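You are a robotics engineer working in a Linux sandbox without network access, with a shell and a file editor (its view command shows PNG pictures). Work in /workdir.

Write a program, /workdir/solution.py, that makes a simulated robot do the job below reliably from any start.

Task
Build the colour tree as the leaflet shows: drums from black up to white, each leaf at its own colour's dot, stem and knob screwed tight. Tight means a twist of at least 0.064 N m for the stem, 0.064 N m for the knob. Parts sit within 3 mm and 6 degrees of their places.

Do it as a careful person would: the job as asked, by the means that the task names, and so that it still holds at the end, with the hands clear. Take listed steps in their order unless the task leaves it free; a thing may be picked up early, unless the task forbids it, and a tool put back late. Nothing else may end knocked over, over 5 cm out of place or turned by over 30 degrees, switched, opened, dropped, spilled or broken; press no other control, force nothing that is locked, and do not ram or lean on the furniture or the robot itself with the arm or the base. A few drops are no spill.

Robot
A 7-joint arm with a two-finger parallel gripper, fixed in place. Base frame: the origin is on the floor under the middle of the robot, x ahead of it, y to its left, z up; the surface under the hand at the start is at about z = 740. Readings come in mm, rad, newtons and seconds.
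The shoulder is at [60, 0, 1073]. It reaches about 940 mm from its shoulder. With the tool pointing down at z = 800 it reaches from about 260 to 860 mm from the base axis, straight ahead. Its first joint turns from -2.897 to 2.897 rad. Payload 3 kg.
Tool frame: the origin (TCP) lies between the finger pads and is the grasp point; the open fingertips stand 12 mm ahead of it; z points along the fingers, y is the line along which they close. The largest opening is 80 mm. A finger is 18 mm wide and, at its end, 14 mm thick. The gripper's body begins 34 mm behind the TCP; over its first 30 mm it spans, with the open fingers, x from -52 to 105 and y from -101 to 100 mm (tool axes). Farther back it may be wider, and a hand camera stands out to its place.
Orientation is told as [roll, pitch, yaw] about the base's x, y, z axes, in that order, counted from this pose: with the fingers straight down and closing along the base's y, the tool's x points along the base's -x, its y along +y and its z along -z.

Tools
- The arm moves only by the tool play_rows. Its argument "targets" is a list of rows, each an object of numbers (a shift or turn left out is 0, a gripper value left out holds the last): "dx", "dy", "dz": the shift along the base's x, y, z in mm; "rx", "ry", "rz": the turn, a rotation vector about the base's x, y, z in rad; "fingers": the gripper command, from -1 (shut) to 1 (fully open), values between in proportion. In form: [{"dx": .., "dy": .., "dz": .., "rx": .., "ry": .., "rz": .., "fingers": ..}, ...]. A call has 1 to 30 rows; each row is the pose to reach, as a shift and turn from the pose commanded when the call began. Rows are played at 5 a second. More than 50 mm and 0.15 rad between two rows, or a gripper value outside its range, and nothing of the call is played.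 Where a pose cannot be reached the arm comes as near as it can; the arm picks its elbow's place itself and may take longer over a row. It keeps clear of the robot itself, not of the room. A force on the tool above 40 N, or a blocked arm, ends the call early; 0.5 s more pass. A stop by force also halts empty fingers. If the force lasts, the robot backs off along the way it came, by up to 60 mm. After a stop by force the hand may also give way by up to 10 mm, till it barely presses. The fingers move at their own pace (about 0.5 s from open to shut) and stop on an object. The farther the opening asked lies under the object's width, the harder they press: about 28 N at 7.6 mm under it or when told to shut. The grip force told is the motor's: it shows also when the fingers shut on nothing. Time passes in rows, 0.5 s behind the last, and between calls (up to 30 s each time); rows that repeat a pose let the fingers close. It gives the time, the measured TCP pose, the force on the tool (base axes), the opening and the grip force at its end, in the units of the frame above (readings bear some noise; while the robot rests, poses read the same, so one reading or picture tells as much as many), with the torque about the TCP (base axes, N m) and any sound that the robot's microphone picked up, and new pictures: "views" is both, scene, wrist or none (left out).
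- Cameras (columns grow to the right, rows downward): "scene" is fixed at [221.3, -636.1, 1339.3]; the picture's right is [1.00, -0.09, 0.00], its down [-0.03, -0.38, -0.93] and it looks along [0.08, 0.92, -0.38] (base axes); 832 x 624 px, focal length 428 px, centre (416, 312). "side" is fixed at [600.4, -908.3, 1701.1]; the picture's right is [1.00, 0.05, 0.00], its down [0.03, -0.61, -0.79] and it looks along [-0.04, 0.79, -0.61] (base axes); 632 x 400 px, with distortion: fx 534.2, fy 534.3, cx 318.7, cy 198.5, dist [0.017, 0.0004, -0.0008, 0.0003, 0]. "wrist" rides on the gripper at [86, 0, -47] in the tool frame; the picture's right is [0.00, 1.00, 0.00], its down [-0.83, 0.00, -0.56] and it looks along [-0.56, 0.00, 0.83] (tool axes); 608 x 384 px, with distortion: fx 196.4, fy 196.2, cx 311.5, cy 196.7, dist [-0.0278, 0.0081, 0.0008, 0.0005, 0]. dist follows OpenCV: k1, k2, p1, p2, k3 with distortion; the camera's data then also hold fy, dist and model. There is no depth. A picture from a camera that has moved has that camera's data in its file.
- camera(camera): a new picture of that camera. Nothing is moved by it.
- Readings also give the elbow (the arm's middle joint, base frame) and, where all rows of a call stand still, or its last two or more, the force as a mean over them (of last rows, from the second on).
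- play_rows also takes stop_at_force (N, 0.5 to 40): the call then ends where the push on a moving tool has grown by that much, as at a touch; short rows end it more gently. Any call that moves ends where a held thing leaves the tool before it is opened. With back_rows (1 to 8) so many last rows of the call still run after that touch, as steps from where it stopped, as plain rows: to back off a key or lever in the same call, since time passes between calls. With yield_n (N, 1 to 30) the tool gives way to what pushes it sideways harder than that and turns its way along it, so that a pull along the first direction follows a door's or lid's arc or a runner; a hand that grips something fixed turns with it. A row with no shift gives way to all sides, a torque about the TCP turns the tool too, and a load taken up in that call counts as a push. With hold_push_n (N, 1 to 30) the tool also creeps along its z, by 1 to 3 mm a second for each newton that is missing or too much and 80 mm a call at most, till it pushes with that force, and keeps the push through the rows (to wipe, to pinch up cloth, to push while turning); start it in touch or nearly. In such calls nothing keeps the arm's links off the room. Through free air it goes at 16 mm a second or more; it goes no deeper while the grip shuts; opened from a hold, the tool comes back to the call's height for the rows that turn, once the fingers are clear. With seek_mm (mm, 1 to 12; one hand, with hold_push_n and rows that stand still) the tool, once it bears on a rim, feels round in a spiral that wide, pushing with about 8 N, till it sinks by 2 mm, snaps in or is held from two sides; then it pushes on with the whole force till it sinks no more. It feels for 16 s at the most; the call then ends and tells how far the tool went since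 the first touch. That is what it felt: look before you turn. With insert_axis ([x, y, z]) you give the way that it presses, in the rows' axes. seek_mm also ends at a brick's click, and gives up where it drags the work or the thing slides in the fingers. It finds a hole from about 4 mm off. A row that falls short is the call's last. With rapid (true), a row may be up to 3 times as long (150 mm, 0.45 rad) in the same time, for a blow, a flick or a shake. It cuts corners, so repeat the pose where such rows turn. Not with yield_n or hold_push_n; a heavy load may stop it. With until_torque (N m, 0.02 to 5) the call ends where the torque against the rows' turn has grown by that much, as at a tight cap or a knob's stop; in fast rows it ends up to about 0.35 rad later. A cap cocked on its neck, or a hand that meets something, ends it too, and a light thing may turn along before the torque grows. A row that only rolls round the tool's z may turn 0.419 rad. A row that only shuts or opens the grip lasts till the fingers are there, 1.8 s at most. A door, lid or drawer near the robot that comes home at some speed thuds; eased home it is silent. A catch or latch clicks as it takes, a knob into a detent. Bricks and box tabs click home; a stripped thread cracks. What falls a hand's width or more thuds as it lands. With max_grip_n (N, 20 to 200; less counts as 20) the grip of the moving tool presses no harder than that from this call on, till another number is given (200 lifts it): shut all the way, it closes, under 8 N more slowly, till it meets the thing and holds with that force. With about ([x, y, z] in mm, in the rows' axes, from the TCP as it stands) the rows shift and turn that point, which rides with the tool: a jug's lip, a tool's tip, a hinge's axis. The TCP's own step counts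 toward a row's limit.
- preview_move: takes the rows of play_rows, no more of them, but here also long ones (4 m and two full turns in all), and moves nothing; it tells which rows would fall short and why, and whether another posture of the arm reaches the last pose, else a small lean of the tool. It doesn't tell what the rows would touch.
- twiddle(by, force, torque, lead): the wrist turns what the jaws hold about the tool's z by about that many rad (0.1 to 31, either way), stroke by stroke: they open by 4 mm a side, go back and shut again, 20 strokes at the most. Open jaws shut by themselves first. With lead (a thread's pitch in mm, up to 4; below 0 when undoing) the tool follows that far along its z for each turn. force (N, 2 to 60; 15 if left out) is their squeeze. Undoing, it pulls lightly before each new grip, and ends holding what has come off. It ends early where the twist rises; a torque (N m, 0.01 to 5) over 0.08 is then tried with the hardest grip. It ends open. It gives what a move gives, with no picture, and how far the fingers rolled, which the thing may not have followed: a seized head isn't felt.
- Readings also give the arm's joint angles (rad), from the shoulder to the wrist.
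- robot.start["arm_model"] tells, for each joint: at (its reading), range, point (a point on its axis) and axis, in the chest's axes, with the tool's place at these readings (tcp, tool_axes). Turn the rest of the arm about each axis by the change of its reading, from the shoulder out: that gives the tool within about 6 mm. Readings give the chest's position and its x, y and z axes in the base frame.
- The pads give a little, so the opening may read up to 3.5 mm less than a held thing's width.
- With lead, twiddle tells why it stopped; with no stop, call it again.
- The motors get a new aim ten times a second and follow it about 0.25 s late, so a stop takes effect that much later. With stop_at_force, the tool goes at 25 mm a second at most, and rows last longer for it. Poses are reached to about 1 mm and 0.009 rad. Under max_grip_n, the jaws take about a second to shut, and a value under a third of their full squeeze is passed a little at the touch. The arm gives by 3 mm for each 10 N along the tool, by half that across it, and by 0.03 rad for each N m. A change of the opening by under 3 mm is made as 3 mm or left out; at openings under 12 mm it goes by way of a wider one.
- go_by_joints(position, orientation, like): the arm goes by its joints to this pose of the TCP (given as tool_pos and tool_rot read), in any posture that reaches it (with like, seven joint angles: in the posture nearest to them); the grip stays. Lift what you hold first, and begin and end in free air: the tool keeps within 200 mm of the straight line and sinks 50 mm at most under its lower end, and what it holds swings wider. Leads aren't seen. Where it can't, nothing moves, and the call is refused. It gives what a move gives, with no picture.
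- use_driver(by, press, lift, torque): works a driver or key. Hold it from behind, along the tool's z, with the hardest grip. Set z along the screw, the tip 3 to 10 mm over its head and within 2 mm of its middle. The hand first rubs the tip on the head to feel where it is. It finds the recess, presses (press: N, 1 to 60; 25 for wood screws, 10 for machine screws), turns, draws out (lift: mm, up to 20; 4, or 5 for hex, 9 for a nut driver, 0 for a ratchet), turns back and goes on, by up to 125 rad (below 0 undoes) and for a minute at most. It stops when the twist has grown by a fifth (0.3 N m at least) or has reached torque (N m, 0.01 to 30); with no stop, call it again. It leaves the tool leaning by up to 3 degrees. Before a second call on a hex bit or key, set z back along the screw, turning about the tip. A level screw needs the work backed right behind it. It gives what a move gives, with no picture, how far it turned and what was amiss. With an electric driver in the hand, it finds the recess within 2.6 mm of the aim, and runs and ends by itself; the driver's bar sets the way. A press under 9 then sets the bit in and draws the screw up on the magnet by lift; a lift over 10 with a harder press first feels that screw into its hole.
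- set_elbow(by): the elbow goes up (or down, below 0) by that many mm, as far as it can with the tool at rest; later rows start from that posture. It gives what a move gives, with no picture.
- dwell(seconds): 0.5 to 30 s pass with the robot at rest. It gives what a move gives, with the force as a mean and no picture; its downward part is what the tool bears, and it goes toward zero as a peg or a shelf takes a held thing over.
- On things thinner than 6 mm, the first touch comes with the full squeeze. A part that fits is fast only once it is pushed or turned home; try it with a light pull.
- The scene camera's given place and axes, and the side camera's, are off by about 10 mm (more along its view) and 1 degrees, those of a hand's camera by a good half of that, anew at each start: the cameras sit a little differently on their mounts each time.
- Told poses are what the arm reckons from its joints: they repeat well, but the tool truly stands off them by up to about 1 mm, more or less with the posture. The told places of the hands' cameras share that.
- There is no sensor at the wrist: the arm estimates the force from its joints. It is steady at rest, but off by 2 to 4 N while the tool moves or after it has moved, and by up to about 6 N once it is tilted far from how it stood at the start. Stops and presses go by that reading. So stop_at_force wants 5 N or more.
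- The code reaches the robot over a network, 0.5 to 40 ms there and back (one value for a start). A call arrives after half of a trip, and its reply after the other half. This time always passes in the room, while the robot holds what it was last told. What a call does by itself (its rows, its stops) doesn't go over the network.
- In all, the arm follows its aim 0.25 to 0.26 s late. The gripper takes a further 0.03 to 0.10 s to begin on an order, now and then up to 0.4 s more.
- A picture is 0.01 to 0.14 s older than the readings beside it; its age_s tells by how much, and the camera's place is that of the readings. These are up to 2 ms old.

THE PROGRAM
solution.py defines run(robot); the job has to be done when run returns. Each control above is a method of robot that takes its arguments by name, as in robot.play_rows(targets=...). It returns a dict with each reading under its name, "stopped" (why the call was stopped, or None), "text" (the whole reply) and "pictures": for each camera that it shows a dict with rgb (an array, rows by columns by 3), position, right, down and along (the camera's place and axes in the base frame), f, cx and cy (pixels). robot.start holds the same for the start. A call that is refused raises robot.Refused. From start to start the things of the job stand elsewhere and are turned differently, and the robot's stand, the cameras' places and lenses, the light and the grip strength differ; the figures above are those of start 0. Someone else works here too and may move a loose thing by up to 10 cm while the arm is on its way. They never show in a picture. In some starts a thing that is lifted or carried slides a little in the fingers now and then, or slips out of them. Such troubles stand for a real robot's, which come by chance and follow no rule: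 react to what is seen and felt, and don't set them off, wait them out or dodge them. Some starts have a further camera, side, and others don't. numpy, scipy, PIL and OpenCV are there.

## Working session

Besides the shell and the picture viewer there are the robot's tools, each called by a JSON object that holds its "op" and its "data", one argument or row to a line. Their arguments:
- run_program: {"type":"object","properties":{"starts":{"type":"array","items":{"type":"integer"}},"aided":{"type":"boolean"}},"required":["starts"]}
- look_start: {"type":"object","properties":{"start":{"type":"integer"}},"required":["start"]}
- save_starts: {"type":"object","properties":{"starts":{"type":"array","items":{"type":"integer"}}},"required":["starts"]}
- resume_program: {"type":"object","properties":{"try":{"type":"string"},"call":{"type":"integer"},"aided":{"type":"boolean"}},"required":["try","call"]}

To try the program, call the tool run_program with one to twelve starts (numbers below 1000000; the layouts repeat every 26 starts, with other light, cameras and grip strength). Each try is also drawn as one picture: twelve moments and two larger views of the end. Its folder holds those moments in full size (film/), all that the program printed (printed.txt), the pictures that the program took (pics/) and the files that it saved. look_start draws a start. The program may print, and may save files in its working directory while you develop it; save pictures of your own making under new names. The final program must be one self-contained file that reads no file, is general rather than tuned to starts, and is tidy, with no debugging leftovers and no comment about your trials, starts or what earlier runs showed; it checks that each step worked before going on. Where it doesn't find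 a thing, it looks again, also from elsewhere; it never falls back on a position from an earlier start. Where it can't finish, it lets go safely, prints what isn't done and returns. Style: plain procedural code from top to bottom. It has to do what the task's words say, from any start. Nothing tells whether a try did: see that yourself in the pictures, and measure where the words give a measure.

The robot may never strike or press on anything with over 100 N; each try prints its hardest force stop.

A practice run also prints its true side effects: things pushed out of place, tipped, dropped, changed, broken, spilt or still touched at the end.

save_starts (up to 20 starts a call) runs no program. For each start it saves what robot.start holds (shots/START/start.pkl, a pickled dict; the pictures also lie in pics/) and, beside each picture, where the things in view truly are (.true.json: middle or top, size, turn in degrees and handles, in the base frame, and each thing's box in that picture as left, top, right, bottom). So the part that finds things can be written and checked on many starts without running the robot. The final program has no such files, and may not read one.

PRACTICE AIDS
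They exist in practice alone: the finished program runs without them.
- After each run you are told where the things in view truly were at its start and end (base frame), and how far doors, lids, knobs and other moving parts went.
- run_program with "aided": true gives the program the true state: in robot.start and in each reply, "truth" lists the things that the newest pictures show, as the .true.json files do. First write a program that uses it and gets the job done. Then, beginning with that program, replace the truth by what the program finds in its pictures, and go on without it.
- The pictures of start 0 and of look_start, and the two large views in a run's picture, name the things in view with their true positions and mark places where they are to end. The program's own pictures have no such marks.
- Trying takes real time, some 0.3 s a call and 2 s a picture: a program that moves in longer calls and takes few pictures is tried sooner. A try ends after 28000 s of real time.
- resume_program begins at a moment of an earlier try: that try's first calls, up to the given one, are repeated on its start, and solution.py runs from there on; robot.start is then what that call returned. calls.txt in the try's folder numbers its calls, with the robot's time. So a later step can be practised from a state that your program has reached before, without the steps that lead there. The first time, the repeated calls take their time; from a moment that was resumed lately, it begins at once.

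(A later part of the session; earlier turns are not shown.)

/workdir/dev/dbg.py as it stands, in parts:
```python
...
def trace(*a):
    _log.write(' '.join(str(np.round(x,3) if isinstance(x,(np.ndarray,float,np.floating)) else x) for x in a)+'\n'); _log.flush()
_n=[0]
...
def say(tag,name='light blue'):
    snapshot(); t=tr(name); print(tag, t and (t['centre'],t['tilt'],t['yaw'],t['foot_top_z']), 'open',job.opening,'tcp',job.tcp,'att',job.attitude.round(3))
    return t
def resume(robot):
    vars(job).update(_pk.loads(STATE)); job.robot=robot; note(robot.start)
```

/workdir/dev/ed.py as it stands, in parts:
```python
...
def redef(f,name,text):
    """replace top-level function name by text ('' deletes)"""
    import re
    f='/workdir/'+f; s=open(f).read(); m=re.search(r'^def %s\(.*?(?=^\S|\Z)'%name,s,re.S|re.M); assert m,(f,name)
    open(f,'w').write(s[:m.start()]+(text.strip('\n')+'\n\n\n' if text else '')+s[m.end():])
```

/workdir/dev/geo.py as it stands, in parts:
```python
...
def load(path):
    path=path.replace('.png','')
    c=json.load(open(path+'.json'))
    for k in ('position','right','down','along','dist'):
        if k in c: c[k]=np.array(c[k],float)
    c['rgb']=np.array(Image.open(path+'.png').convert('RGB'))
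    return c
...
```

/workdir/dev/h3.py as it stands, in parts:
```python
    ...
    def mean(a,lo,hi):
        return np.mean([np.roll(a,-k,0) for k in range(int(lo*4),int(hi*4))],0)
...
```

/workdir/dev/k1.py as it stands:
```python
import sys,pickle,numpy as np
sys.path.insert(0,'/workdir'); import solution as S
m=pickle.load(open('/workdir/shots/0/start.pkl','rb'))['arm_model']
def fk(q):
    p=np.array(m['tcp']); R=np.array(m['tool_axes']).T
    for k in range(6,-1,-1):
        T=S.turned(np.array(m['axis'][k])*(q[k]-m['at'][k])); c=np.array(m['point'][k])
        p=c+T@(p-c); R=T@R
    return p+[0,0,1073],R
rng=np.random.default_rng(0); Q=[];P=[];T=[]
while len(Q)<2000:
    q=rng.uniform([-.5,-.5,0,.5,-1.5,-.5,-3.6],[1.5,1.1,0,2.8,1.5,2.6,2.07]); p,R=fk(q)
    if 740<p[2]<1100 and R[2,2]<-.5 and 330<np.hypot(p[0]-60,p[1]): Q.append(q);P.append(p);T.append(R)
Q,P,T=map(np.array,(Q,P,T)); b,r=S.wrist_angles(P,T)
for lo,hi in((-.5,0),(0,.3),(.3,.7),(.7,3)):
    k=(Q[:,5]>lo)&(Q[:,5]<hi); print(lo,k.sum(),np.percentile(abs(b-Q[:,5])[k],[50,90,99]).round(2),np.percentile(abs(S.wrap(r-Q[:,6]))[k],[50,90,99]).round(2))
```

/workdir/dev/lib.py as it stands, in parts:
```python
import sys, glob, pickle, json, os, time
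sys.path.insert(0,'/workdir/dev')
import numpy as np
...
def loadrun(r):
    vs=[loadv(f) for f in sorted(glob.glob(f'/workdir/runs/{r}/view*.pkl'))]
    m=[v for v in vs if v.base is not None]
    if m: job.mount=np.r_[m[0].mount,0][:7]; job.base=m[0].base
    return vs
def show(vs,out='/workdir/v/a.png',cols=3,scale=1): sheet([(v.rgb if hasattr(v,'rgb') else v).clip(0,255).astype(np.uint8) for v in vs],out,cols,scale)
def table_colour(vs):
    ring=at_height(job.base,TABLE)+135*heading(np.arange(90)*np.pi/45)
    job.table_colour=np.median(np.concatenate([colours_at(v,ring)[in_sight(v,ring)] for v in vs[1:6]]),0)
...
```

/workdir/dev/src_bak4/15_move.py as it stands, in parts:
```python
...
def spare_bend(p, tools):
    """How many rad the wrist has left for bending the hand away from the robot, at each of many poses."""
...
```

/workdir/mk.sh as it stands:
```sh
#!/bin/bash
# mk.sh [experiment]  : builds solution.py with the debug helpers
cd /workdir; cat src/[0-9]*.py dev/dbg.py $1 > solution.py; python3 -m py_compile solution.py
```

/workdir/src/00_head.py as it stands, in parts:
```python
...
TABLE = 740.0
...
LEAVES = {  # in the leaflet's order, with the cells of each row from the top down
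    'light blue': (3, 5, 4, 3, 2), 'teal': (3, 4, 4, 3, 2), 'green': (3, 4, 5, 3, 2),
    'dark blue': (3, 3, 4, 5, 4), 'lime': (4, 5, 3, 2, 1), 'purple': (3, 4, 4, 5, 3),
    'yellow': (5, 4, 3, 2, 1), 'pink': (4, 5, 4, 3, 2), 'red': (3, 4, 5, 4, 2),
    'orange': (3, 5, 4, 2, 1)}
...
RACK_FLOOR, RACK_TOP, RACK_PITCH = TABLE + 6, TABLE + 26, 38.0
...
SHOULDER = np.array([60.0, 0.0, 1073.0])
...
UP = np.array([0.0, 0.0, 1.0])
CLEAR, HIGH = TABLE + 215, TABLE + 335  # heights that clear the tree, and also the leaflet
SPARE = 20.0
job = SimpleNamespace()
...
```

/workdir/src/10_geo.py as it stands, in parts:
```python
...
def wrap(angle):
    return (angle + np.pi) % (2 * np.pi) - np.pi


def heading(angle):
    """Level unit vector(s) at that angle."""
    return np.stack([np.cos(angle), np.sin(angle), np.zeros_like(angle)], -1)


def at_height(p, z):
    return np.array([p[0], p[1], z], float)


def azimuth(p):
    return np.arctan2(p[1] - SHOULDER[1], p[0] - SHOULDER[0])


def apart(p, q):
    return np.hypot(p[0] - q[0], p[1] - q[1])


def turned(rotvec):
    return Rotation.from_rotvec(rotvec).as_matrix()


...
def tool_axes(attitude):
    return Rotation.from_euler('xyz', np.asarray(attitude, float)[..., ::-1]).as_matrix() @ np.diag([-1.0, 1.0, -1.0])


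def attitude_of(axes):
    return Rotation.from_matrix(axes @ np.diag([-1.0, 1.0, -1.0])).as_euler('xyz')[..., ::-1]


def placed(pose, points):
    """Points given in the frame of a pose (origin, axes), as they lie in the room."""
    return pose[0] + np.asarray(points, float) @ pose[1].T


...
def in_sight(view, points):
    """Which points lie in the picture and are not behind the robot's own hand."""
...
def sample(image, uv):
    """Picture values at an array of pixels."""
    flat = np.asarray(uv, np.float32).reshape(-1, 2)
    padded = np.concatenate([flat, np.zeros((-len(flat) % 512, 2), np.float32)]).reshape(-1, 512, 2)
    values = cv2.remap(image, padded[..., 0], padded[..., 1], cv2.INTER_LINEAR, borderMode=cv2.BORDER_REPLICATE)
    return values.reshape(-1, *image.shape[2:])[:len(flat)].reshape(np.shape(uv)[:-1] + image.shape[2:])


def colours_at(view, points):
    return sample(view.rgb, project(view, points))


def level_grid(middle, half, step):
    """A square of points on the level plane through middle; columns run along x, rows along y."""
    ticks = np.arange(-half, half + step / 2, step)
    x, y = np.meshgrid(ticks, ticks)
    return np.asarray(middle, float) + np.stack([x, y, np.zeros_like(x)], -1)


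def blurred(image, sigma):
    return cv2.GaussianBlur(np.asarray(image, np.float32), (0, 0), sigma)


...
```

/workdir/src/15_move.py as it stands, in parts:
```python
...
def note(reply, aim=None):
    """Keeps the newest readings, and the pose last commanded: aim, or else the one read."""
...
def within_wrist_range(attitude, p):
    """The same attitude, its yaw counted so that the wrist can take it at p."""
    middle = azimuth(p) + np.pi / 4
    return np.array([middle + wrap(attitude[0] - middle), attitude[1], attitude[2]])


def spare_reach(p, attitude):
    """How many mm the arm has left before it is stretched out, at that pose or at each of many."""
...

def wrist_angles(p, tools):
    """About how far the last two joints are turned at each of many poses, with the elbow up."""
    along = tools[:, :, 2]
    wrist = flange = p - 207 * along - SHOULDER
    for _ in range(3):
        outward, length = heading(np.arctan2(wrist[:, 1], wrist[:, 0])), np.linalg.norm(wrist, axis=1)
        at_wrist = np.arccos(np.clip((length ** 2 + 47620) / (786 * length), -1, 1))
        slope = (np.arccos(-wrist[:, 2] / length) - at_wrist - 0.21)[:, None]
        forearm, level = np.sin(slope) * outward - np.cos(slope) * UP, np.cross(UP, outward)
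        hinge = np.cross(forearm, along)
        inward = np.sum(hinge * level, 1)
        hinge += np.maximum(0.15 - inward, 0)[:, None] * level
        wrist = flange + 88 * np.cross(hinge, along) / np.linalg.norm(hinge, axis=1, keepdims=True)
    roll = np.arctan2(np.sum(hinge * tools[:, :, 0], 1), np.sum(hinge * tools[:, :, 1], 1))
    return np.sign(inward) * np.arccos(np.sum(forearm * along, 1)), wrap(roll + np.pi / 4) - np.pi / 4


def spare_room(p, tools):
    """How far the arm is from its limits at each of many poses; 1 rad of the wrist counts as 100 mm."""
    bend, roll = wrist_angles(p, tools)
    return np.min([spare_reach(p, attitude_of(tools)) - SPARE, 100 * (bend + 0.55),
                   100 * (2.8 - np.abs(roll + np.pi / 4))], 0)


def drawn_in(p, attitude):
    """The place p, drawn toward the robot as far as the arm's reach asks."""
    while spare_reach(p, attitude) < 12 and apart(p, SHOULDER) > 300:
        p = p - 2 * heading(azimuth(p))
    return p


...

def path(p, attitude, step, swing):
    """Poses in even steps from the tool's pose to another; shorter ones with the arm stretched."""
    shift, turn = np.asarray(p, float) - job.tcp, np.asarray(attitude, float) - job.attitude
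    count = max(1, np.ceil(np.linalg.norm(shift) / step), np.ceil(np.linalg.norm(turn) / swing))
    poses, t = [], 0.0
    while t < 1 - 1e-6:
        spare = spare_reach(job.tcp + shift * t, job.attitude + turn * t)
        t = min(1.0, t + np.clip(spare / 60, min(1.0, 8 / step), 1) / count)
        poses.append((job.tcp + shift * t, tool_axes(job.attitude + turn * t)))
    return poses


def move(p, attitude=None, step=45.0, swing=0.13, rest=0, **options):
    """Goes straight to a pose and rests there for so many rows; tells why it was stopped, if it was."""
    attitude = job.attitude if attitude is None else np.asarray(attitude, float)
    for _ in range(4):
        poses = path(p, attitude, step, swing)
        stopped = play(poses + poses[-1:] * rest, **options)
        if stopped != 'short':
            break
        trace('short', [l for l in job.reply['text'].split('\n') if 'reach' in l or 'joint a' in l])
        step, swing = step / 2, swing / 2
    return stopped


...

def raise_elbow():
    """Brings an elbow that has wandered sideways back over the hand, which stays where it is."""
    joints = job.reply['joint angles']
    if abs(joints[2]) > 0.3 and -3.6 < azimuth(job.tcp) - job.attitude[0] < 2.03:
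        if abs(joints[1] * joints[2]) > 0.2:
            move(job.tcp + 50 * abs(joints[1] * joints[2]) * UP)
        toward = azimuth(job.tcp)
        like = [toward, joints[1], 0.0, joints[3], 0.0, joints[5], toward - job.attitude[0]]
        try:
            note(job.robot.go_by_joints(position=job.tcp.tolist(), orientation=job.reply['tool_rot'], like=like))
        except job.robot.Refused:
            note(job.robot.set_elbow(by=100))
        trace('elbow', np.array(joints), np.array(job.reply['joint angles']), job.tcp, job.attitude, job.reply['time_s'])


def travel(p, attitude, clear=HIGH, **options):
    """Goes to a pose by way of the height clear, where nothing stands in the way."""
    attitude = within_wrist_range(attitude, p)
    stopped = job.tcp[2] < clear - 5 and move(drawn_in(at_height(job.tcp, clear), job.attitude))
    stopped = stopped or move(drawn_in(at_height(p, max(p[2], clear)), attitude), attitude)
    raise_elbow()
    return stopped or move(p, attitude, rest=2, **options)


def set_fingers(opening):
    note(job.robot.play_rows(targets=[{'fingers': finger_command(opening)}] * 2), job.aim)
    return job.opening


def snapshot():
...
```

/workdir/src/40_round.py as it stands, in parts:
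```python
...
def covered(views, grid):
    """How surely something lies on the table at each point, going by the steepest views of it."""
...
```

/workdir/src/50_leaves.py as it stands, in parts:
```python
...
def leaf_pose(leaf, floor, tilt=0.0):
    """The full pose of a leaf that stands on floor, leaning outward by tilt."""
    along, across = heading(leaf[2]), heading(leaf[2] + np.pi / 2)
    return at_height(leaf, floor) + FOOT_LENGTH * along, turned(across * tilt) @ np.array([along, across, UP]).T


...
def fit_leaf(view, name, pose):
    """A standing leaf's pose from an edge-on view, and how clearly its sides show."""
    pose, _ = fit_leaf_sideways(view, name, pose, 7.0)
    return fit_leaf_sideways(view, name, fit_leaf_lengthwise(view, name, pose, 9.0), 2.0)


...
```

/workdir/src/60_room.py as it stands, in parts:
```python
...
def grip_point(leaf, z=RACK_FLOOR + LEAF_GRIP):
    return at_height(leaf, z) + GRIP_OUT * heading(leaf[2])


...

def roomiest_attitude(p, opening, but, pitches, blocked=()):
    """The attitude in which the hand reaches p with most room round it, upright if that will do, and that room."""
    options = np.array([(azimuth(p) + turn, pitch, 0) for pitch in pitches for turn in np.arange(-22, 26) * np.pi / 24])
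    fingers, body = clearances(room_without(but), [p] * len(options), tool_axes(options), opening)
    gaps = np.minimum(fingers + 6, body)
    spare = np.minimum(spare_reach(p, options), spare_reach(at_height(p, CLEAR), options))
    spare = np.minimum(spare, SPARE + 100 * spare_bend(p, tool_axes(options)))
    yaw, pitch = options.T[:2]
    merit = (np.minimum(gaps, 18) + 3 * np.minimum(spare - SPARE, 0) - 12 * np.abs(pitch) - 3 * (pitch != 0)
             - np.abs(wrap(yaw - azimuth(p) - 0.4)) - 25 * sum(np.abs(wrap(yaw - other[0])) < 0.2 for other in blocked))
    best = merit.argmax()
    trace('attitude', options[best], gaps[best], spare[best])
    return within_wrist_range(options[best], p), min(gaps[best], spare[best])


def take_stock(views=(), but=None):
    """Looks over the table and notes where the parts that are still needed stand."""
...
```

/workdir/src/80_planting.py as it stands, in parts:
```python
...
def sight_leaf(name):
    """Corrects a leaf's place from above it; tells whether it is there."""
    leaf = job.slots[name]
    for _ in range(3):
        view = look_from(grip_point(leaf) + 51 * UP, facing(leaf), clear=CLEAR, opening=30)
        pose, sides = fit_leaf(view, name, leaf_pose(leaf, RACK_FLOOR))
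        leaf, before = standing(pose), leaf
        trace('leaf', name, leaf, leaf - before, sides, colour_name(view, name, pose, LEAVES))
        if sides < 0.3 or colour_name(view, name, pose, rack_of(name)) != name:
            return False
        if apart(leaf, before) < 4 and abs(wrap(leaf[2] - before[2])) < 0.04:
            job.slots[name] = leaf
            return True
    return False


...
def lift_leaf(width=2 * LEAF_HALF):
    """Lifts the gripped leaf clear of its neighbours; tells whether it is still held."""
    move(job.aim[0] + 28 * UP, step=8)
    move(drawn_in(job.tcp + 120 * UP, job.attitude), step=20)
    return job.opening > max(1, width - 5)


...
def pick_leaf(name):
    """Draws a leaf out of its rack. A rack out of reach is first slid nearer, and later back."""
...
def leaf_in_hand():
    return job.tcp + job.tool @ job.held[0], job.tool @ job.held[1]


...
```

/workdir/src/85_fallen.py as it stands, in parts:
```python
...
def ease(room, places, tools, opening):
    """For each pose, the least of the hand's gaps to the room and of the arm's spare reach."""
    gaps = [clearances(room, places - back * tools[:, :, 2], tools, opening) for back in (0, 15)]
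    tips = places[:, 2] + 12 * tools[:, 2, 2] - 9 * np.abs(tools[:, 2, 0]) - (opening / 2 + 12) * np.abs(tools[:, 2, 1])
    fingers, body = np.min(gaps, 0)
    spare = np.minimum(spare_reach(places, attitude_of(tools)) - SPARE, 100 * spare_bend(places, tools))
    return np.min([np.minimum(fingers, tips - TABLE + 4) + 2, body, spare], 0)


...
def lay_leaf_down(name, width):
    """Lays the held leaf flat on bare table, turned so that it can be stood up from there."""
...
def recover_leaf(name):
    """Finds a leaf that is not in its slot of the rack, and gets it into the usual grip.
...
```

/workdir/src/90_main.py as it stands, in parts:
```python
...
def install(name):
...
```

```bash
cd /workdir && python3 - <<'E'
import sys
sys.path.insert(0,'/workdir/dev'); from ed import *
sub('src/60_room.py','''    spare = np.minimum(spare_reach(p, options), spare_reach(at_height(p, CLEAR), options))
    spare = np.minimum(spare, SPARE + 100 * spare_bend(p, tool_axes(options)))
''','''    spare = np.minimum(spare_room(p, tool_axes(options)), spare_room(at_height(p, CLEAR), tool_axes(options)))
''')
sub('src/60_room.py','3 * np.minimum(spare - SPARE, 0)','3 * np.minimum(spare, 0)')
sub('src/60_room.py','min(gaps[best], spare[best])','min(gaps[best], spare[best] + SPARE)')
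sub('src/85_fallen.py','''    spare = np.minimum(spare_reach(places, attitude_of(tools)) - SPARE, 100 * spare_bend(places, tools))
    return np.min([np.minimum(fingers, tips - TABLE + 4) + 2, body, spare], 0)''','''    return np.min([np.minimum(fingers, tips - TABLE + 4) + 2, body, spare_room(places, tools)], 0)''')
redef('src/15_move.py','raise_elbow','''
def take_posture(p, attitude):
    """Goes by the joints to a pose, in the posture that has the elbow over the hand."""
    bend, roll = np.ravel(wrist_angles(p[None], tool_axes([attitude])))
    like = [azimuth(p), job.reply['joint angles'][1], 0.0, job.reply['joint angles'][3], 0.0, bend, roll]
    try:
        note(job.robot.go_by_joints(position=p.tolist(), orientation=list(wrap(np.array(attitude[::-1]))), like=like))
    except job.robot.Refused:
        note(job.robot.set_elbow(by=100))
    trace('elbow', np.array(job.reply['joint angles']), job.tcp, job.attitude, job.reply['time_s'])


def raise_elbow():
    """Brings an elbow that has wandered sideways back over the hand."""
    joints = job.reply['joint angles']
    if abs(joints[2]) > 0.3 and -3.6 < wrist_angles(job.tcp[None], job.tool[None])[1][0] < 2.03:
        if abs(joints[1] * joints[2]) > 0.2:
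            move(job.tcp + 50 * abs(joints[1] * joints[2]) * UP)
        take_posture(job.tcp, job.attitude)
''')
redef('src/15_move.py','travel','''
def travel(p, attitude, clear=HIGH, **options):
    """Goes to a pose by way of the height clear, where nothing stands in the way."""
    attitude = within_wrist_range(attitude, p)
    for _ in range(2):
        stopped = job.tcp[2] < clear - 5 and move(at_height(job.tcp, clear), near=True)
        stopped = stopped or move(at_height(p, max(p[2], clear)), attitude, near=True)
        if stopped != 'short':
            break
        toward = azimuth(job.tcp)
        take_posture(at_height(SHOULDER + 500 * heading(toward), HIGH + 60), (toward, 0.0, 0.0))
    raise_elbow()
    return stopped or move(p, attitude, rest=2, **options)
''')
redef('src/15_move.py','path','''
def path(p, attitude, step, swing, near):
    """Poses in even steps from the tool's pose to another; shorter ones with the arm stretched."""
    shift, turn = np.asarray(p, float) - job.tcp, np.asarray(attitude, float) - job.attitude
    count = max(1, np.ceil(np.linalg.norm(shift) / step), np.ceil(np.linalg.norm(turn) / swing))
    poses, t = [], 0.0
    while t < 1 - 1e-6:
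        spare = spare_reach(job.tcp + shift * t, job.attitude + turn * t)
        t = min(1.0, t + np.clip(spare / 60, min(1.0, 8 / step), 1) / count)
        place, way = job.tcp + shift * t, job.attitude + turn * t
        poses.append((drawn_in(place, way) if near else place, tool_axes(way)))
    return poses
''')
sub('src/15_move.py','''def move(p, attitude=None, step=45.0, swing=0.13, rest=0, **options):
    """Goes straight to a pose and rests there for so many rows; tells why it was stopped, if it was."""''','''def move(p, attitude=None, step=45.0, swing=0.13, rest=0, near=False, **options):
    """Goes straight to a pose and rests there for so many rows; tells why it was stopped, if it was.

    With near, the way bends toward the robot where it would be out of reach.
    """''')
sub('src/15_move.py','path(p, attitude, step, swing)\n','path(p, attitude, step, swing, near)\n')
sub('src/80_planting.py','move(drawn_in(job.tcp + 120 * UP, job.attitude), step=20)','move(job.tcp + 120 * UP, step=20, near=True)')
sub('src/80_planting.py','''        pose, sides = fit_leaf(view, name, leaf_pose(leaf, RACK_FLOOR))
''','''        if apart(job.tcp, grip_point(leaf)) > 25:
            return False
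        pose, sides = fit_leaf(view, name, leaf_pose(leaf, RACK_FLOOR))
''')
E
cat > dev/x35.py <<'E'
# pictures of the leaf in the edge grip, upright beside the holder
_carry=carry_leaf_to
def carry_leaf_to(pose,lift):
    r=_carry(pose,lift)
    if lift==4:
        say('held',job.now); _pk.dump((_n[0],job.now,job.held,job.parts['stem']),open('held%03d.pkl'%_n[0],'wb'))
        print('  model',placed(leaf_in_hand(),[8.5*max(LEAVES[job.now]+(4,))-68,0,66.5]),np.degrees(np.arccos(leaf_in_hand()[1][2,2])))
    return r
_let=let_go
def let_go(o):
    if o==80 and job.opening>30: say('before',job.now)
    _let(o)
    if o==80: say('after',job.now)
def run(robot):
    resume(robot); job.leaflet=np.zeros((0,3)); take_stock()
    for name in ('light blue','yellow','orange','dark blue'):
        job.now=name; print(name,'holder',job.parts['stem'])
        pick_leaf(name)
        lay_leaf_down(name,4)
        take_stock(but=name)
        try:
            recover_leaf(name); print('recovered')
            pick=pick_leaf; globals()['pick_leaf']=lambda n:None
            install(name); globals()['pick_leaf']=pick
        except Stuck as e: print(e); job.done.append(name)
E
./mk.sh "dev/st.py dev/x35.py"
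```

```text
(no output)
```

{"op": "resume_program", "data": {
  "try": "025_start57",
  "call": 163,
  "aided": true
}}

```text
start 57: the program ran to its end; ended at 2445 s after 1003 calls; force stops 1, the hardest at 40 N; side effects: none; picture: runs/032_start57/film.png
truly, at the start (base frame, mm): red colour leaf middle [731.0, 231.0, 813.0], turned -162.0 degrees; orange colour leaf middle [407.0, 591.0, 813.0], turned -160.0 degrees; yellow colour leaf middle [754.0, 159.0, 813.0], turned -162.0 degrees; lime colour leaf middle [447.0, 484.0, 813.0], turned -160.0 degrees; green colour leaf middle [394.0, 626.0, 813.0], turned -160.0 degrees; teal colour leaf middle [750.0, 197.0, 813.0], turned -162.0 degrees; light blue colour leaf middle [434.0, 520.0, 813.0], turned -160.0 degrees; dark blue colour leaf middle [765.0, 122.0, 813.0], turned -162.0 degrees; purple colour leaf middle [719.0, 267.0, 813.0], turned -162.0 degrees; pink colour leaf middle [421.0, 555.0, 813.0], turned -160.0 degrees; black drum middle [626.0, 60.0, 752.0], turned 68.0 degrees; dark grey drum middle [394.0, 257.0, 752.0], turned -56.0 degrees; mid grey drum middle [185.0, 457.0, 752.0], turned -148.0 degrees; pale grey drum middle [489.0, 159.0, 752.0], turned -176.0 degrees; white drum middle [316.0, 384.0, 752.0], turned -127.0 degrees; crown disc middle [705.0, -39.0, 747.0], turned 4.0 degrees
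truly, at the end (base frame, mm): red colour leaf middle [731.0, 231.0, 813.0], turned -162.0 degrees; orange colour leaf middle [309.0, 382.0, 742.0], turned 15.0 degrees; yellow colour leaf middle [188.0, 512.0, 756.0], turned 142.0 degrees; lime colour leaf middle [447.0, 484.0, 813.0], turned -160.0 degrees; green colour leaf middle [394.0, 626.0, 813.0], turned -160.0 degrees; teal colour leaf middle [750.0, 197.0, 813.0], turned -162.0 degrees; light blue colour leaf middle [567.0, 411.0, 817.0], turned 81.0 degrees; dark blue colour leaf middle [166.0, 575.0, 748.0], turned -53.0 degrees; purple colour leaf middle [719.0, 267.0, 813.0], turned -162.0 degrees; pink colour leaf middle [421.0, 555.0, 813.0], turned -160.0 degrees; black drum middle [559.0, 346.0, 776.0], turned 112.0 degrees; dark grey drum middle [558.0, 347.0, 800.0], turned -43.0 degrees; mid grey drum middle [558.0, 346.0, 824.0], turned 174.0 degrees; pale grey drum middle [558.0, 346.0, 848.0], turned -161.0 degrees; white drum middle [558.0, 346.0, 872.0], turned -150.0 degrees; crown disc middle [705.0, -39.0, 747.0], turned 4.0 degrees
, 376.0, 742.0], 90, -150.0, [740.0, 744.0]) open 79.6 tcp [317.  383.4 955. ] att [-1.049  0.     0.   ]
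held ([242.0, 500.0, 825.0], 6, 0.0, [758.0, 892.0]) open 49.6 tcp [224.1 521.  880.1] att [ 4.707 -0.831  0.   ]
  model [241.33087764 503.25221731 823.22632092] 2.819753851056755
before ([242.0, 500.0, 825.0], 6, 0.0, [758.0, 892.0]) open 49.6 tcp [224.1 521.  880.1] att [ 4.707 -0.831  0.   ]
after ([250.0, 525.0, 766.0], 90, -17.0, [764.0, 768.0]) open 79.6 tcp [224.2 523.1 955.4] att [ 4.707 -0.826  0.   ]
before ([312.0, 383.0, 742.0], 90, 15.0, [740.0, 744.0]) open 79.6 tcp [301.3 387.  755.1] att [ 1.845  0.03  -0.049]
after ([312.0, 383.0, 742.0], 90, 15.0, [740.0, 744.0]) open 79.6 tcp [301.5 386.2 954.4] att [ 1.838  0.033 -0.051]
the orange leaf could not be picked up
dark blue holder [233.13765123 538.45151944 740.        ]
before ([568.0, 149.0, 743.0], 90, 44.0, [740.0, 746.0]) open 66.8 tcp [567.2 138.3 755. ] att [-0.787  0.     0.003]
after ([568.0, 149.0, 742.0], 90, 44.0, [740.0, 744.0]) open 79.6 tcp [565.  136.8 955.1] att [-0.787  0.     0.003]
held ([197.0, 549.0, 810.0], 6, -120.0, [744.0, 877.0]) open 49.6 tcp [220.8 555.1 865.9] att [ 2.609 -0.84   0.014]
  model [198.63509737 548.12344107 810.73047108] 2.9506581444350397
before ([209.0, 543.0, 807.0], 6, -120.0, [740.0, 873.0]) open 49.6 tcp [233.  548.8 862.2] att [ 2.609 -0.838  0.014]
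after ([167.0, 574.0, 749.0], 90, -53.0, [740.0, 758.0]) open 79.6 tcp [232.3 548.2 955.2] att [ 2.609 -0.838  0.014]
before ([167.0, 574.0, 749.0], 90, -53.0, [740.0, 758.0]) open 80.0 tcp [165.1 585.9 761.8] att [ 0.651 -0.007 -0.18 ]
after ([167.0, 574.0, 749.0], 90, -53.0, [740.0, 758.0]) open 80.0 tcp [165.2 586.  954.5] att [ 0.653 -0.005 -0.183]
before ([167.0, 574.0, 749.0], 90, -53.0, [740.0, 758.0]) open 80.0 tcp [127.9 556.9 761.7] att [ 0.655  0.012 -0.176]
after ([167.0, 574.0, 749.0], 90, -53.0, [740.0, 758.0]) open 80.0 tcp [128.1 555.4 954.7] att [ 0.654  0.014 -0.183]
before ([166.0, 575.0, 749.0], 90, -53.0, [740.0, 757.0]) open 80.0 tcp [111.6 546.8 761.6] att [ 0.651  0.016 -0.178]
after ([166.0, 575.0, 749.0], 90, -53.0, [740.0, 757.0]) open 80.0 tcp [111.3 546.5 955. ] att [ 0.651  0.016 -0.178]
before ([166.0, 575.0, 749.0], 90, -53.0, [740.0, 757.0]) open 80.0 tcp [164.7 586.4 761.1] att [ 0.648  0.012 -0.171]
after ([166.0, 575.0, 748.0], 90, -53.0, [740.0, 757.0]) open 80.0 tcp [164.5 586.5 955. ] att [ 0.654  0.004 -0.164]
the dark blue leaf could not be picked up
```

```bash
cd /workdir && ./rs.py 032; cut -c1-150 runs/032_start57/printed.txt | grep -v "open 79\|open 80" | head -32; ls runs/032_start57/held*; cd dev; python3 - <<'E'
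from lib import *
vs=loadrun('032_start57')
ns=[pickle.load(open(f,'rb'))[0] for f in sorted(glob.glob('/workdir/runs/032_start57/held*'))]
show([vs[n-1] for n in ns[:4]],cols=2,scale=0.8)
E
```

```text
032_start57 ['after ([167.0, 574.0, 749.0], 90, -53.0, [740.0, 758.0]) open 80.0 tcp [128.1 555.4 954.7] att [ 0.654  0.014 -0.183]', 'before ([166.0, 575.0, 749.0], 90, -53.0, [740.0, 757.0]) open 80.0 tcp [111.6 546.8 761.6] att [ 0.651  0.016 -0.178]', 'after ([166.0, 575.0, 749.0], 90, -53.0, [740.0, 757.0]) open 80.0 tcp [111.3 546.5 955. ] att [ 0.651  0.016 -0.178]', 'before ([166.0, 575.0, 749.0], 90, -53.0, [740.0, 757.0]) open 80.0 tcp [164.7 586.4 761.1] att [ 0.648  0.012 -0.171]', 'after ([166.0, 575.0, 748.0], 90, -53.0, [740.0, 757.0]) open 80.0 tcp [164.5 586.5 955. ] att [ 0.654  0.004 -0.164]', 'the dark blue leaf could not be picked up']
light blue holder [231.98064973 534.78075819 740.        ]
held ([215.0, 503.0, 809.0], 3, 165.0, [742.0, 876.0]) open 49.6 tcp [234.7 513.7 864.9] att [ 4.455 -0.836 -0.005]
  model [214.21301051 503.15534207 810.51934151] 2.8223038339399484
before ([218.0, 517.0, 807.0], 3, 165.0, [740.0, 874.0]) open 49.6 tcp [238.2 527.4 862.2] att [ 4.452 -0.836 -0.003]
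recovered
yellow holder [231.78064973 534.38075819 740.        ]
held ([232.0, 502.0, 809.0], 3, -15.0, [742.0, 876.0]) open 66.4 tcp [227.3 518.7 842.2] att [ 4.454 -0.84  -0.004]
  model [232.10381469 502.31916392 810.25958132] 2.945834698098842
before ([235.0, 516.0, 807.0], 3, -15.0, [740.0, 874.0]) open 66.4 tcp [230.7 532.3 840.1] att [ 4.454 -0.84   0.   ]
before ([522.0, 143.0, 749.0], 90, -120.0, [741.0, 756.0]) open 66.4 tcp [554.3 133.8 752.3] att [-0.527  0.002 -0.006]
held ([217.0, 507.0, 809.0], 3, 165.0, [742.0, 876.0]) open 66.8 tcp [228.7 518.7 841.8] att [ 4.454 -0.836 -0.007]
  model [216.08943174 507.27253291 810.99639378] 3.002597208032768
before ([220.0, 520.0, 807.0], 3, 165.0, [740.0, 874.0]) open 66.8 tcp [231.7 532.  840.1] att [ 4.454 -0.836 -0.005]
held ([216.0, 507.0, 809.0], 3, 165.0, [742.0, 876.0]) open 66.4 tcp [227.8 518.8 841.9] att [ 4.447 -0.834  0.004]
  model [216.17656664 507.09644828 810.74681548] 2.7624950842699634
before ([220.0, 521.0, 807.0], 3, 165.0, [740.0, 874.0]) open 66.4 tcp [231.2 532.8 839.6] att [ 4.447 -0.836  0.005]
the yellow leaf was not found
orange holder [233.13765123 538.45151944 740.        ]
held ([225.0, 498.0, 824.0], 8, -180.0, [758.0, 890.0]) open 49.6 tcp [241.5 519.8 880.2] att [ 4.714 -0.836 -0.002]
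  model [224.4131322  503.88162005 824.56719835] 2.8769218190149686
before ([225.0, 498.0, 824.0], 8, -180.0, [758.0, 890.0]) open 49.6 tcp [241.5 519.8 880.2] att [ 4.714 -0.836 -0.002]
before ([313.0, 376.0, 754.0], 88, -150.0, [748.0, 759.0]) open 66.8 tcp [317.4 383.8 752. ] att [-1.049  0.     0.   ]
held ([242.0, 500.0, 825.0], 6, 0.0, [758.0, 892.0]) open 49.6 tcp [224.1 521.  880.1] att [ 4.707 -0.831  0.   ]
  model [241.33087764 503.25221731 823.22632092] 2.819753851056755
before ([242.0, 500.0, 825.0], 6, 0.0, [758.0, 892.0]) open 49.6 tcp [224.1 521.  880.1] att [ 4.707 -0.831  0.   ]
the orange leaf could not be picked up
dark blue holder [233.13765123 538.45151944 740.        ]
before ([568.0, 149.0, 743.0], 90, 44.0, [740.0, 746.0]) open 66.8 tcp [567.2 138.3 755. ] att [-0.787  0.     0.003]
held ([197.0, 549.0, 810.0], 6, -120.0, [744.0, 877.0]) open 49.6 tcp [220.8 555.1 865.9] att [ 2.609 -0.84   0.014]
  model [198.63509737 548.12344107 810.73047108] 2.9506581444350397
before ([209.0, 543.0, 807.0], 6, -120.0, [740.0, 873.0]) open 49.6 tcp [233.  548.8 862.2] att [ 2.609 -0.838  0.014]
the dark blue leaf could not be picked up
runs/032_start57/held025.pkl
runs/032_start57/held049.pkl
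runs/032_start57/held064.pkl
runs/032_start57/held077.pkl
runs/032_start57/held114.pkl
runs/032_start57/held129.pkl
runs/032_start57/held181.pklTraceback (most recent call last):
  File "/workdir/./rs.py", line 10, in <module>
    if l.startswith('====='): flush(); out=[]; name=' '.join(w[1:-1]); last=None
                              ~~~~~^^
  File "/workdir/./rs.py", line 7, in flush
    if out: print('  ',name+':',' '.join(out))
                       ~~~~^~~~
TypeError: unsupported operand type(s) for +: 'NoneType' and 'str'
```

View /workdir/v/a.png

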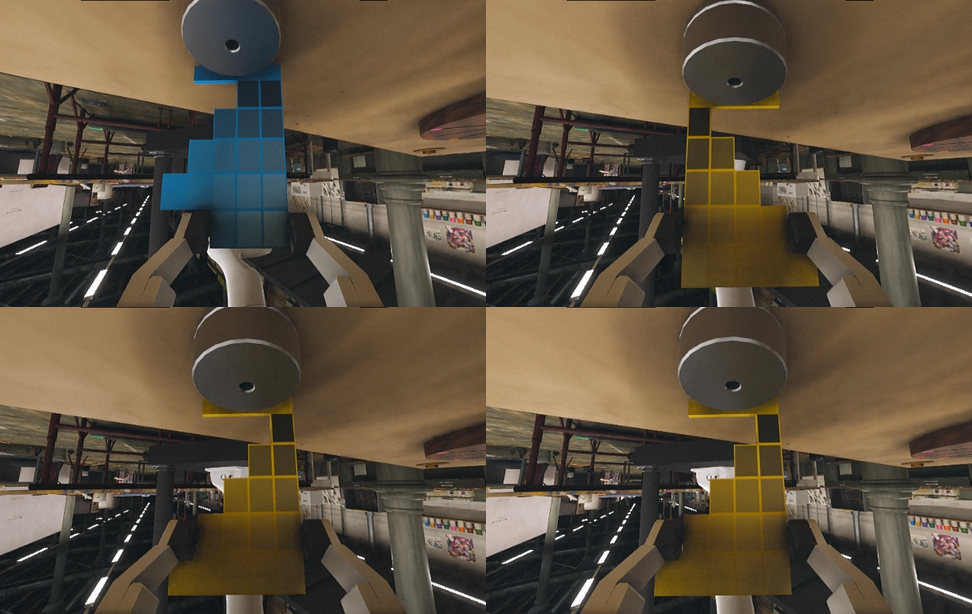

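View /workdir/shots/0/pics/000_side.png

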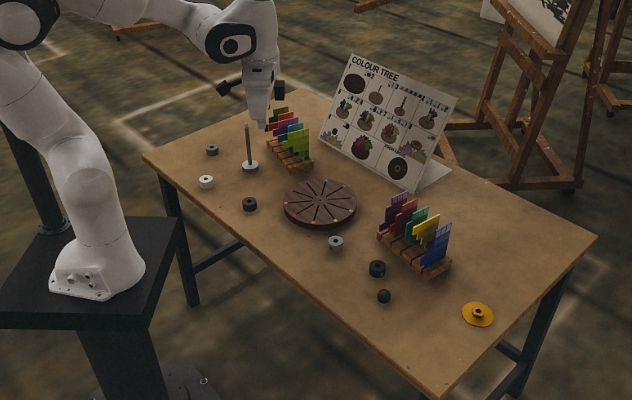

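```bash
cd /workdir && grep -A3 "^yellow holder" runs/032_start57/printed.txt | head -0; grep "^after" runs/032_start57/printed.txt | head -6 | cut -c1-70; cd dev; python3 - <<'E'
from lib import *
ims=[]
for r in ['031_start2','031_start3','031_start4','031_start5','032_start57','025_start60']:
    try: vs=loadrun(r)
    except Exception as e: print(r,e); continue
    if not vs: print(r,'none'); continue
    vs=vs[:15] if r!='032_start57' else vs[:9]
    g=level_grid([380,280,740],560,3.5); tot=0;w=1e-9
    for v in vs:
        ray=v.place-g; s=(ray[...,2]/np.linalg.norm(ray,axis=-1))**12*in_sight(v,g)
        tot=tot+s[...,None]*colours_at(v,g); w=w+s
    im=(255*(tot/w[...,None]/255)**0.7).astype(np.uint8).copy()
    c=((np.array([60,0])-g[0,0,:2])/3.5).astype(int)
    for R in (300,500,700): cv2.circle(im,tuple(c),int(R/3.5),(255,0,0),1)
    ims.append(im[::-1])
show(ims,cols=3)
E
```

```text
after ([218.0, 517.0, 807.0], 3, 165.0, [740.0, 873.0]) open 79.6 tcp 
after ([255.0, 501.0, 757.0], 96, -87.0, [740.0, 774.0]) open 79.6 tcp
after ([523.0, 143.0, 742.0], 90, -121.0, [740.0, 744.0]) open 80.0 tc
after ([257.0, 531.0, 762.0], 90, 75.0, [760.0, 764.0]) open 79.6 tcp 
after ([211.0, 536.0, 762.0], 90, 173.0, [760.0, 764.0]) open 79.6 tcp
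after ([224.0, 503.0, 766.0], 90, 172.0, [764.0, 768.0]) open 79.6 tcp
```

View /workdir/v/a.png

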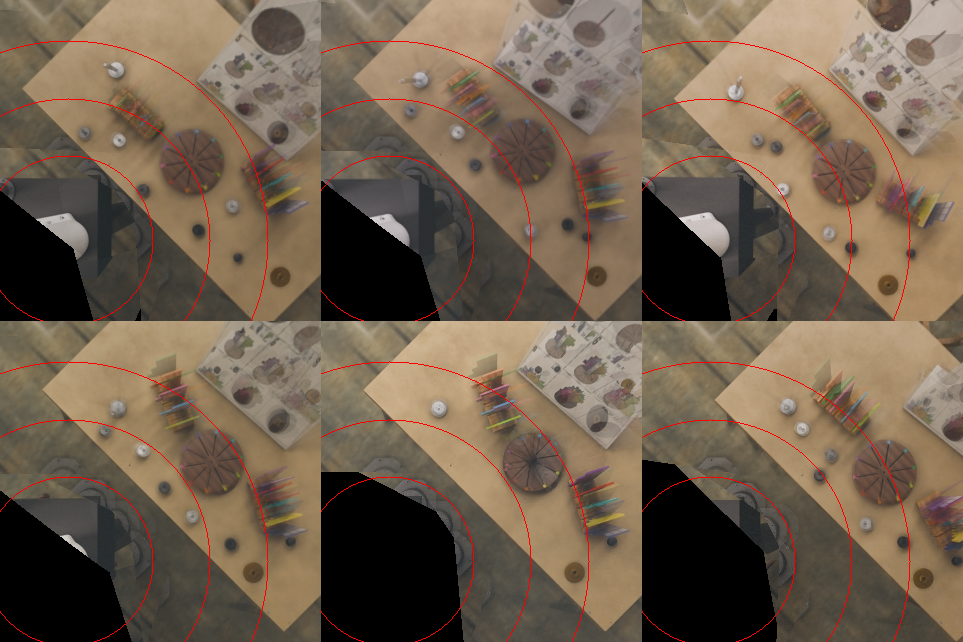

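```bash
cd /workdir && python3 - <<'E'
import sys
sys.path.insert(0,'/workdir/dev'); from ed import *
redef('src/15_move.py','wrist_angles','''
def wrist_angles(p, tools):
    """About how far the last three joints are turned at each of many poses, with the elbow up."""
    along = tools[:, :, 2]
    wrist = flange = p - 207 * along - SHOULDER
    for _ in range(3):
        outward, length = heading(np.arctan2(wrist[:, 1], wrist[:, 0])), np.linalg.norm(wrist, axis=1)
        at_wrist = np.arccos(np.clip((length ** 2 + 47620) / (786 * length), -1, 1))
        slope = (np.arccos(-wrist[:, 2] / length) - at_wrist - 0.21)[:, None]
        forearm, level = np.sin(slope) * outward - np.cos(slope) * UP, np.cross(UP, outward)
        inward, aside = np.vecdot(np.cross(forearm, along), level), np.vecdot(along, level)
        way = np.where((inward < 0) & (np.abs(aside) < 0.3), -1, 1)
        hinge = way[:, None] * np.cross(forearm, along) + 0.05 * level
        wrist = flange + 88 * np.cross(hinge, along) / np.linalg.norm(hinge, axis=1, keepdims=True)
    roll = np.arctan2(np.vecdot(hinge, tools[:, :, 0]), np.vecdot(hinge, tools[:, :, 1]))
    return (np.arctan2(way * aside, way * inward + 0.05), way * np.arccos(np.vecdot(forearm, along)),
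            wrap(roll + np.pi / 4) - np.pi / 4)
'''.replace('np.vecdot','dot'))
sub('src/10_geo.py','def turned(','''def dot(a, b):
    return np.sum(a * b, -1)


def turned(''')
sub('src/15_move.py','bend, roll = wrist_angles(p, tools)','_, bend, roll = wrist_angles(p, tools)')
sub('src/15_move.py','''    bend, roll = np.ravel(wrist_angles(p[None], tool_axes([attitude])))
    like = [azimuth(p), job.reply['joint angles'][1], 0.0, job.reply['joint angles'][3], 0.0, bend, roll]
''','''    joints, tool = job.reply['joint angles'], tool_axes(attitude)
    like = [azimuth(p - 207 * tool[:, 2]), joints[1], 0.0, joints[3], *np.ravel(wrist_angles(p[None], tool[None]))]
''')
sub('src/15_move.py','job.tool[None])[1][0]','job.tool[None])[2][0]')
sub('src/60_room.py','def roomiest_attitude','''def table_edge():
    """The point of the table's front edge that is nearest to the robot, and the angle of the way into the table."""
    grid = level_grid(at_height(job.base, TABLE), 760, 3.0)
    taken = blurred(covered(job.views, grid), 1)
    angles, distances = azimuth(job.base) + np.arange(-0.8, 0.8, 0.004), np.arange(150, 560, 1.0)
    sides = heading(angles + np.pi / 2)[:, None] * np.linspace(-400, 400, 41)[:, None]
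    lines = SHOULDER + (heading(angles)[:, None] * distances[:, None])[:, :, None] + sides[:, None]
    rise = gaussian_filter1d(sample(taken, (lines - grid[0, 0])[..., :2] / 3).mean(2), 3, order=1)
    angle, distance = np.unravel_index(rise.argmin(), rise.shape)
    return at_height(SHOULDER + distances[distance] * heading(angles[angle]), TABLE), angles[angle]


def roomiest_attitude''')
E
./mk.sh "" && cd dev && sed -i 's/b,r=S.wrist/a,b,r=S.wrist/; s/np.percentile(abs(b-Q/np.percentile(abs(a-Q[:,4])[k],[50,90]).round(2),np.percentile(abs(b-Q/; s/-1.5,-.5,-3.6\],\[1.5,1.1,0,2.8,1.5/-2.2,-.5,-3.6],[1.5,1.1,0,2.8,2.2/; s/R\[2,2\]<-.5/R[2,2]<.1/' k1.py && python3 k1.py && python3 - <<'E'
from lib import *
import time
for r in sorted(os.listdir('/workdir/runs')):
    if r[:3] not in('025','031'): continue
    vs=loadrun(r)
    if not vs: continue
    table_colour(vs); job.views=vs[:15]; t=time.time(); e,a=table_edge(); job.views=vs[6:15]; e2,a2=table_edge()
    out=[]
    for s in (-450,-350,-250,250,350):
        p=e+s*heading(a+np.pi/2)-23*heading(a); p[2]=742
        for side in(1,-1):
            z=heading(a); y=side*UP; T=np.array([np.cross(y,z),y,z]).T
            out.append('%d:%.0f'%(s,spare_room(p[None],T[None])[0]))
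    print(r,e[:2].round(),round(a,3),(e2-e).round()[:2],round(a2-a,3),'%.1fs'%((time.time()-t)/2),*out)
E
```

```text
-0.5 390 [0.85 3.09] [0.05 0.72 0.93] [0.77 2.83 3.1 ]
0 231 [0.18 2.72] [0.01 0.37 0.46] [0.18 2.55 3.12]
0.3 301 [0.06 0.11] [0.   0.   0.22] [0.05 0.1  0.19]
0.7 1078 [0.04 0.06] [0.   0.   0.01] [0.01 0.03 0.05]
025_start17 [239. 179.] 0.787 [ 1. -1.] -0.004 1.8s -450:211 -450:30 -350:196 -350:50 -250:175 -250:71 250:214 250:18 350:207 350:39
025_start19 [309. 252.] 0.791 [0. 0.] 0.0 2.2s -450:207 -450:27 -350:200 -350:46 -250:182 -250:63 250:221 250:25 350:203 350:43
025_start21 [307. 250.] 0.792 [0. 0.] 0.0 1.7s -450:207 -450:27 -350:200 -350:46 -250:182 -250:64 250:221 250:25 350:203 350:43
025_start29 [277. 216.] 0.782 [-1. -1.] 0.0 1.6s -450:209 -450:29 -350:198 -350:48 -250:178 -250:68 250:219 250:21 350:205 350:40
025_start30 [242. 181.] 0.783 [0. 0.] 0.0 1.8s -450:211 -450:30 -350:196 -350:50 -250:175 -250:71 250:215 250:18 350:207 350:39
025_start57 [311. 251.] 0.784 [-1. -1.] 0.0 2.3s -450:207 -450:27 -350:200 -350:46 -250:182 -250:63 250:220 250:25 350:203 350:43
025_start60 [344. 287.] 0.792 [-1. -1.] 0.0 1.9s -450:195 -450:25 -350:204 -350:42 -250:188 -250:58 250:215 250:31 350:199 350:47
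025_start62 [240. 180.] 0.785 [0. 0.] 0.0 1.8s -450:211 -450:30 -350:196 -350:50 -250:175 -250:71 250:214 250:18 350:207 350:39
025_start63 [275. 216.] 0.789 [0. 0.] 0.0 1.9s -450:209 -450:29 -350:198 -350:48 -250:178 -250:68 250:219 250:21 350:205 350:40
025_start66 [241. 180.] 0.781 [0. 0.] 0.0 2.0s -450:211 -450:30 -350:196 -350:50 -250:175 -250:71 250:214 250:18 350:207 350:39
025_start68 [276. 215.] 0.784 [0. 0.] 0.0 1.9s -450:209 -450:29 -350:198 -350:48 -250:178 -250:68 250:219 250:21 350:205 350:40
025_start75 [311. 251.] 0.787 [ 0. -2.] -0.004 1.8s -450:207 -450:27 -350:200 -350:46 -250:182 -250:63 250:220 250:25 350:203 350:43
031_start2 [243. 181.] 0.78 [0. 0.] 0.0 1.8s -450:211 -450:30 -350:196 -350:50 -250:175 -250:71 250:215 250:18 350:207 350:39
031_start3 [276. 215.] 0.783 [0. 0.] 0.0 1.7s -450:209 -450:29 -350:198 -350:48 -250:178 -250:68 250:219 250:21 350:205 350:40
031_start4 [241. 180.] 0.783 [0. 0.] 0.0 1.7s -450:211 -450:30 -350:196 -350:50 -250:175 -250:71 250:214 250:18 350:207 350:39
031_start5 [311. 250.] 0.784 [0. 0.] 0.0 1.7s -450:207 -450:27 -350:200 -350:46 -250:182 -250:63 250:221 250:25 350:203 350:43
```

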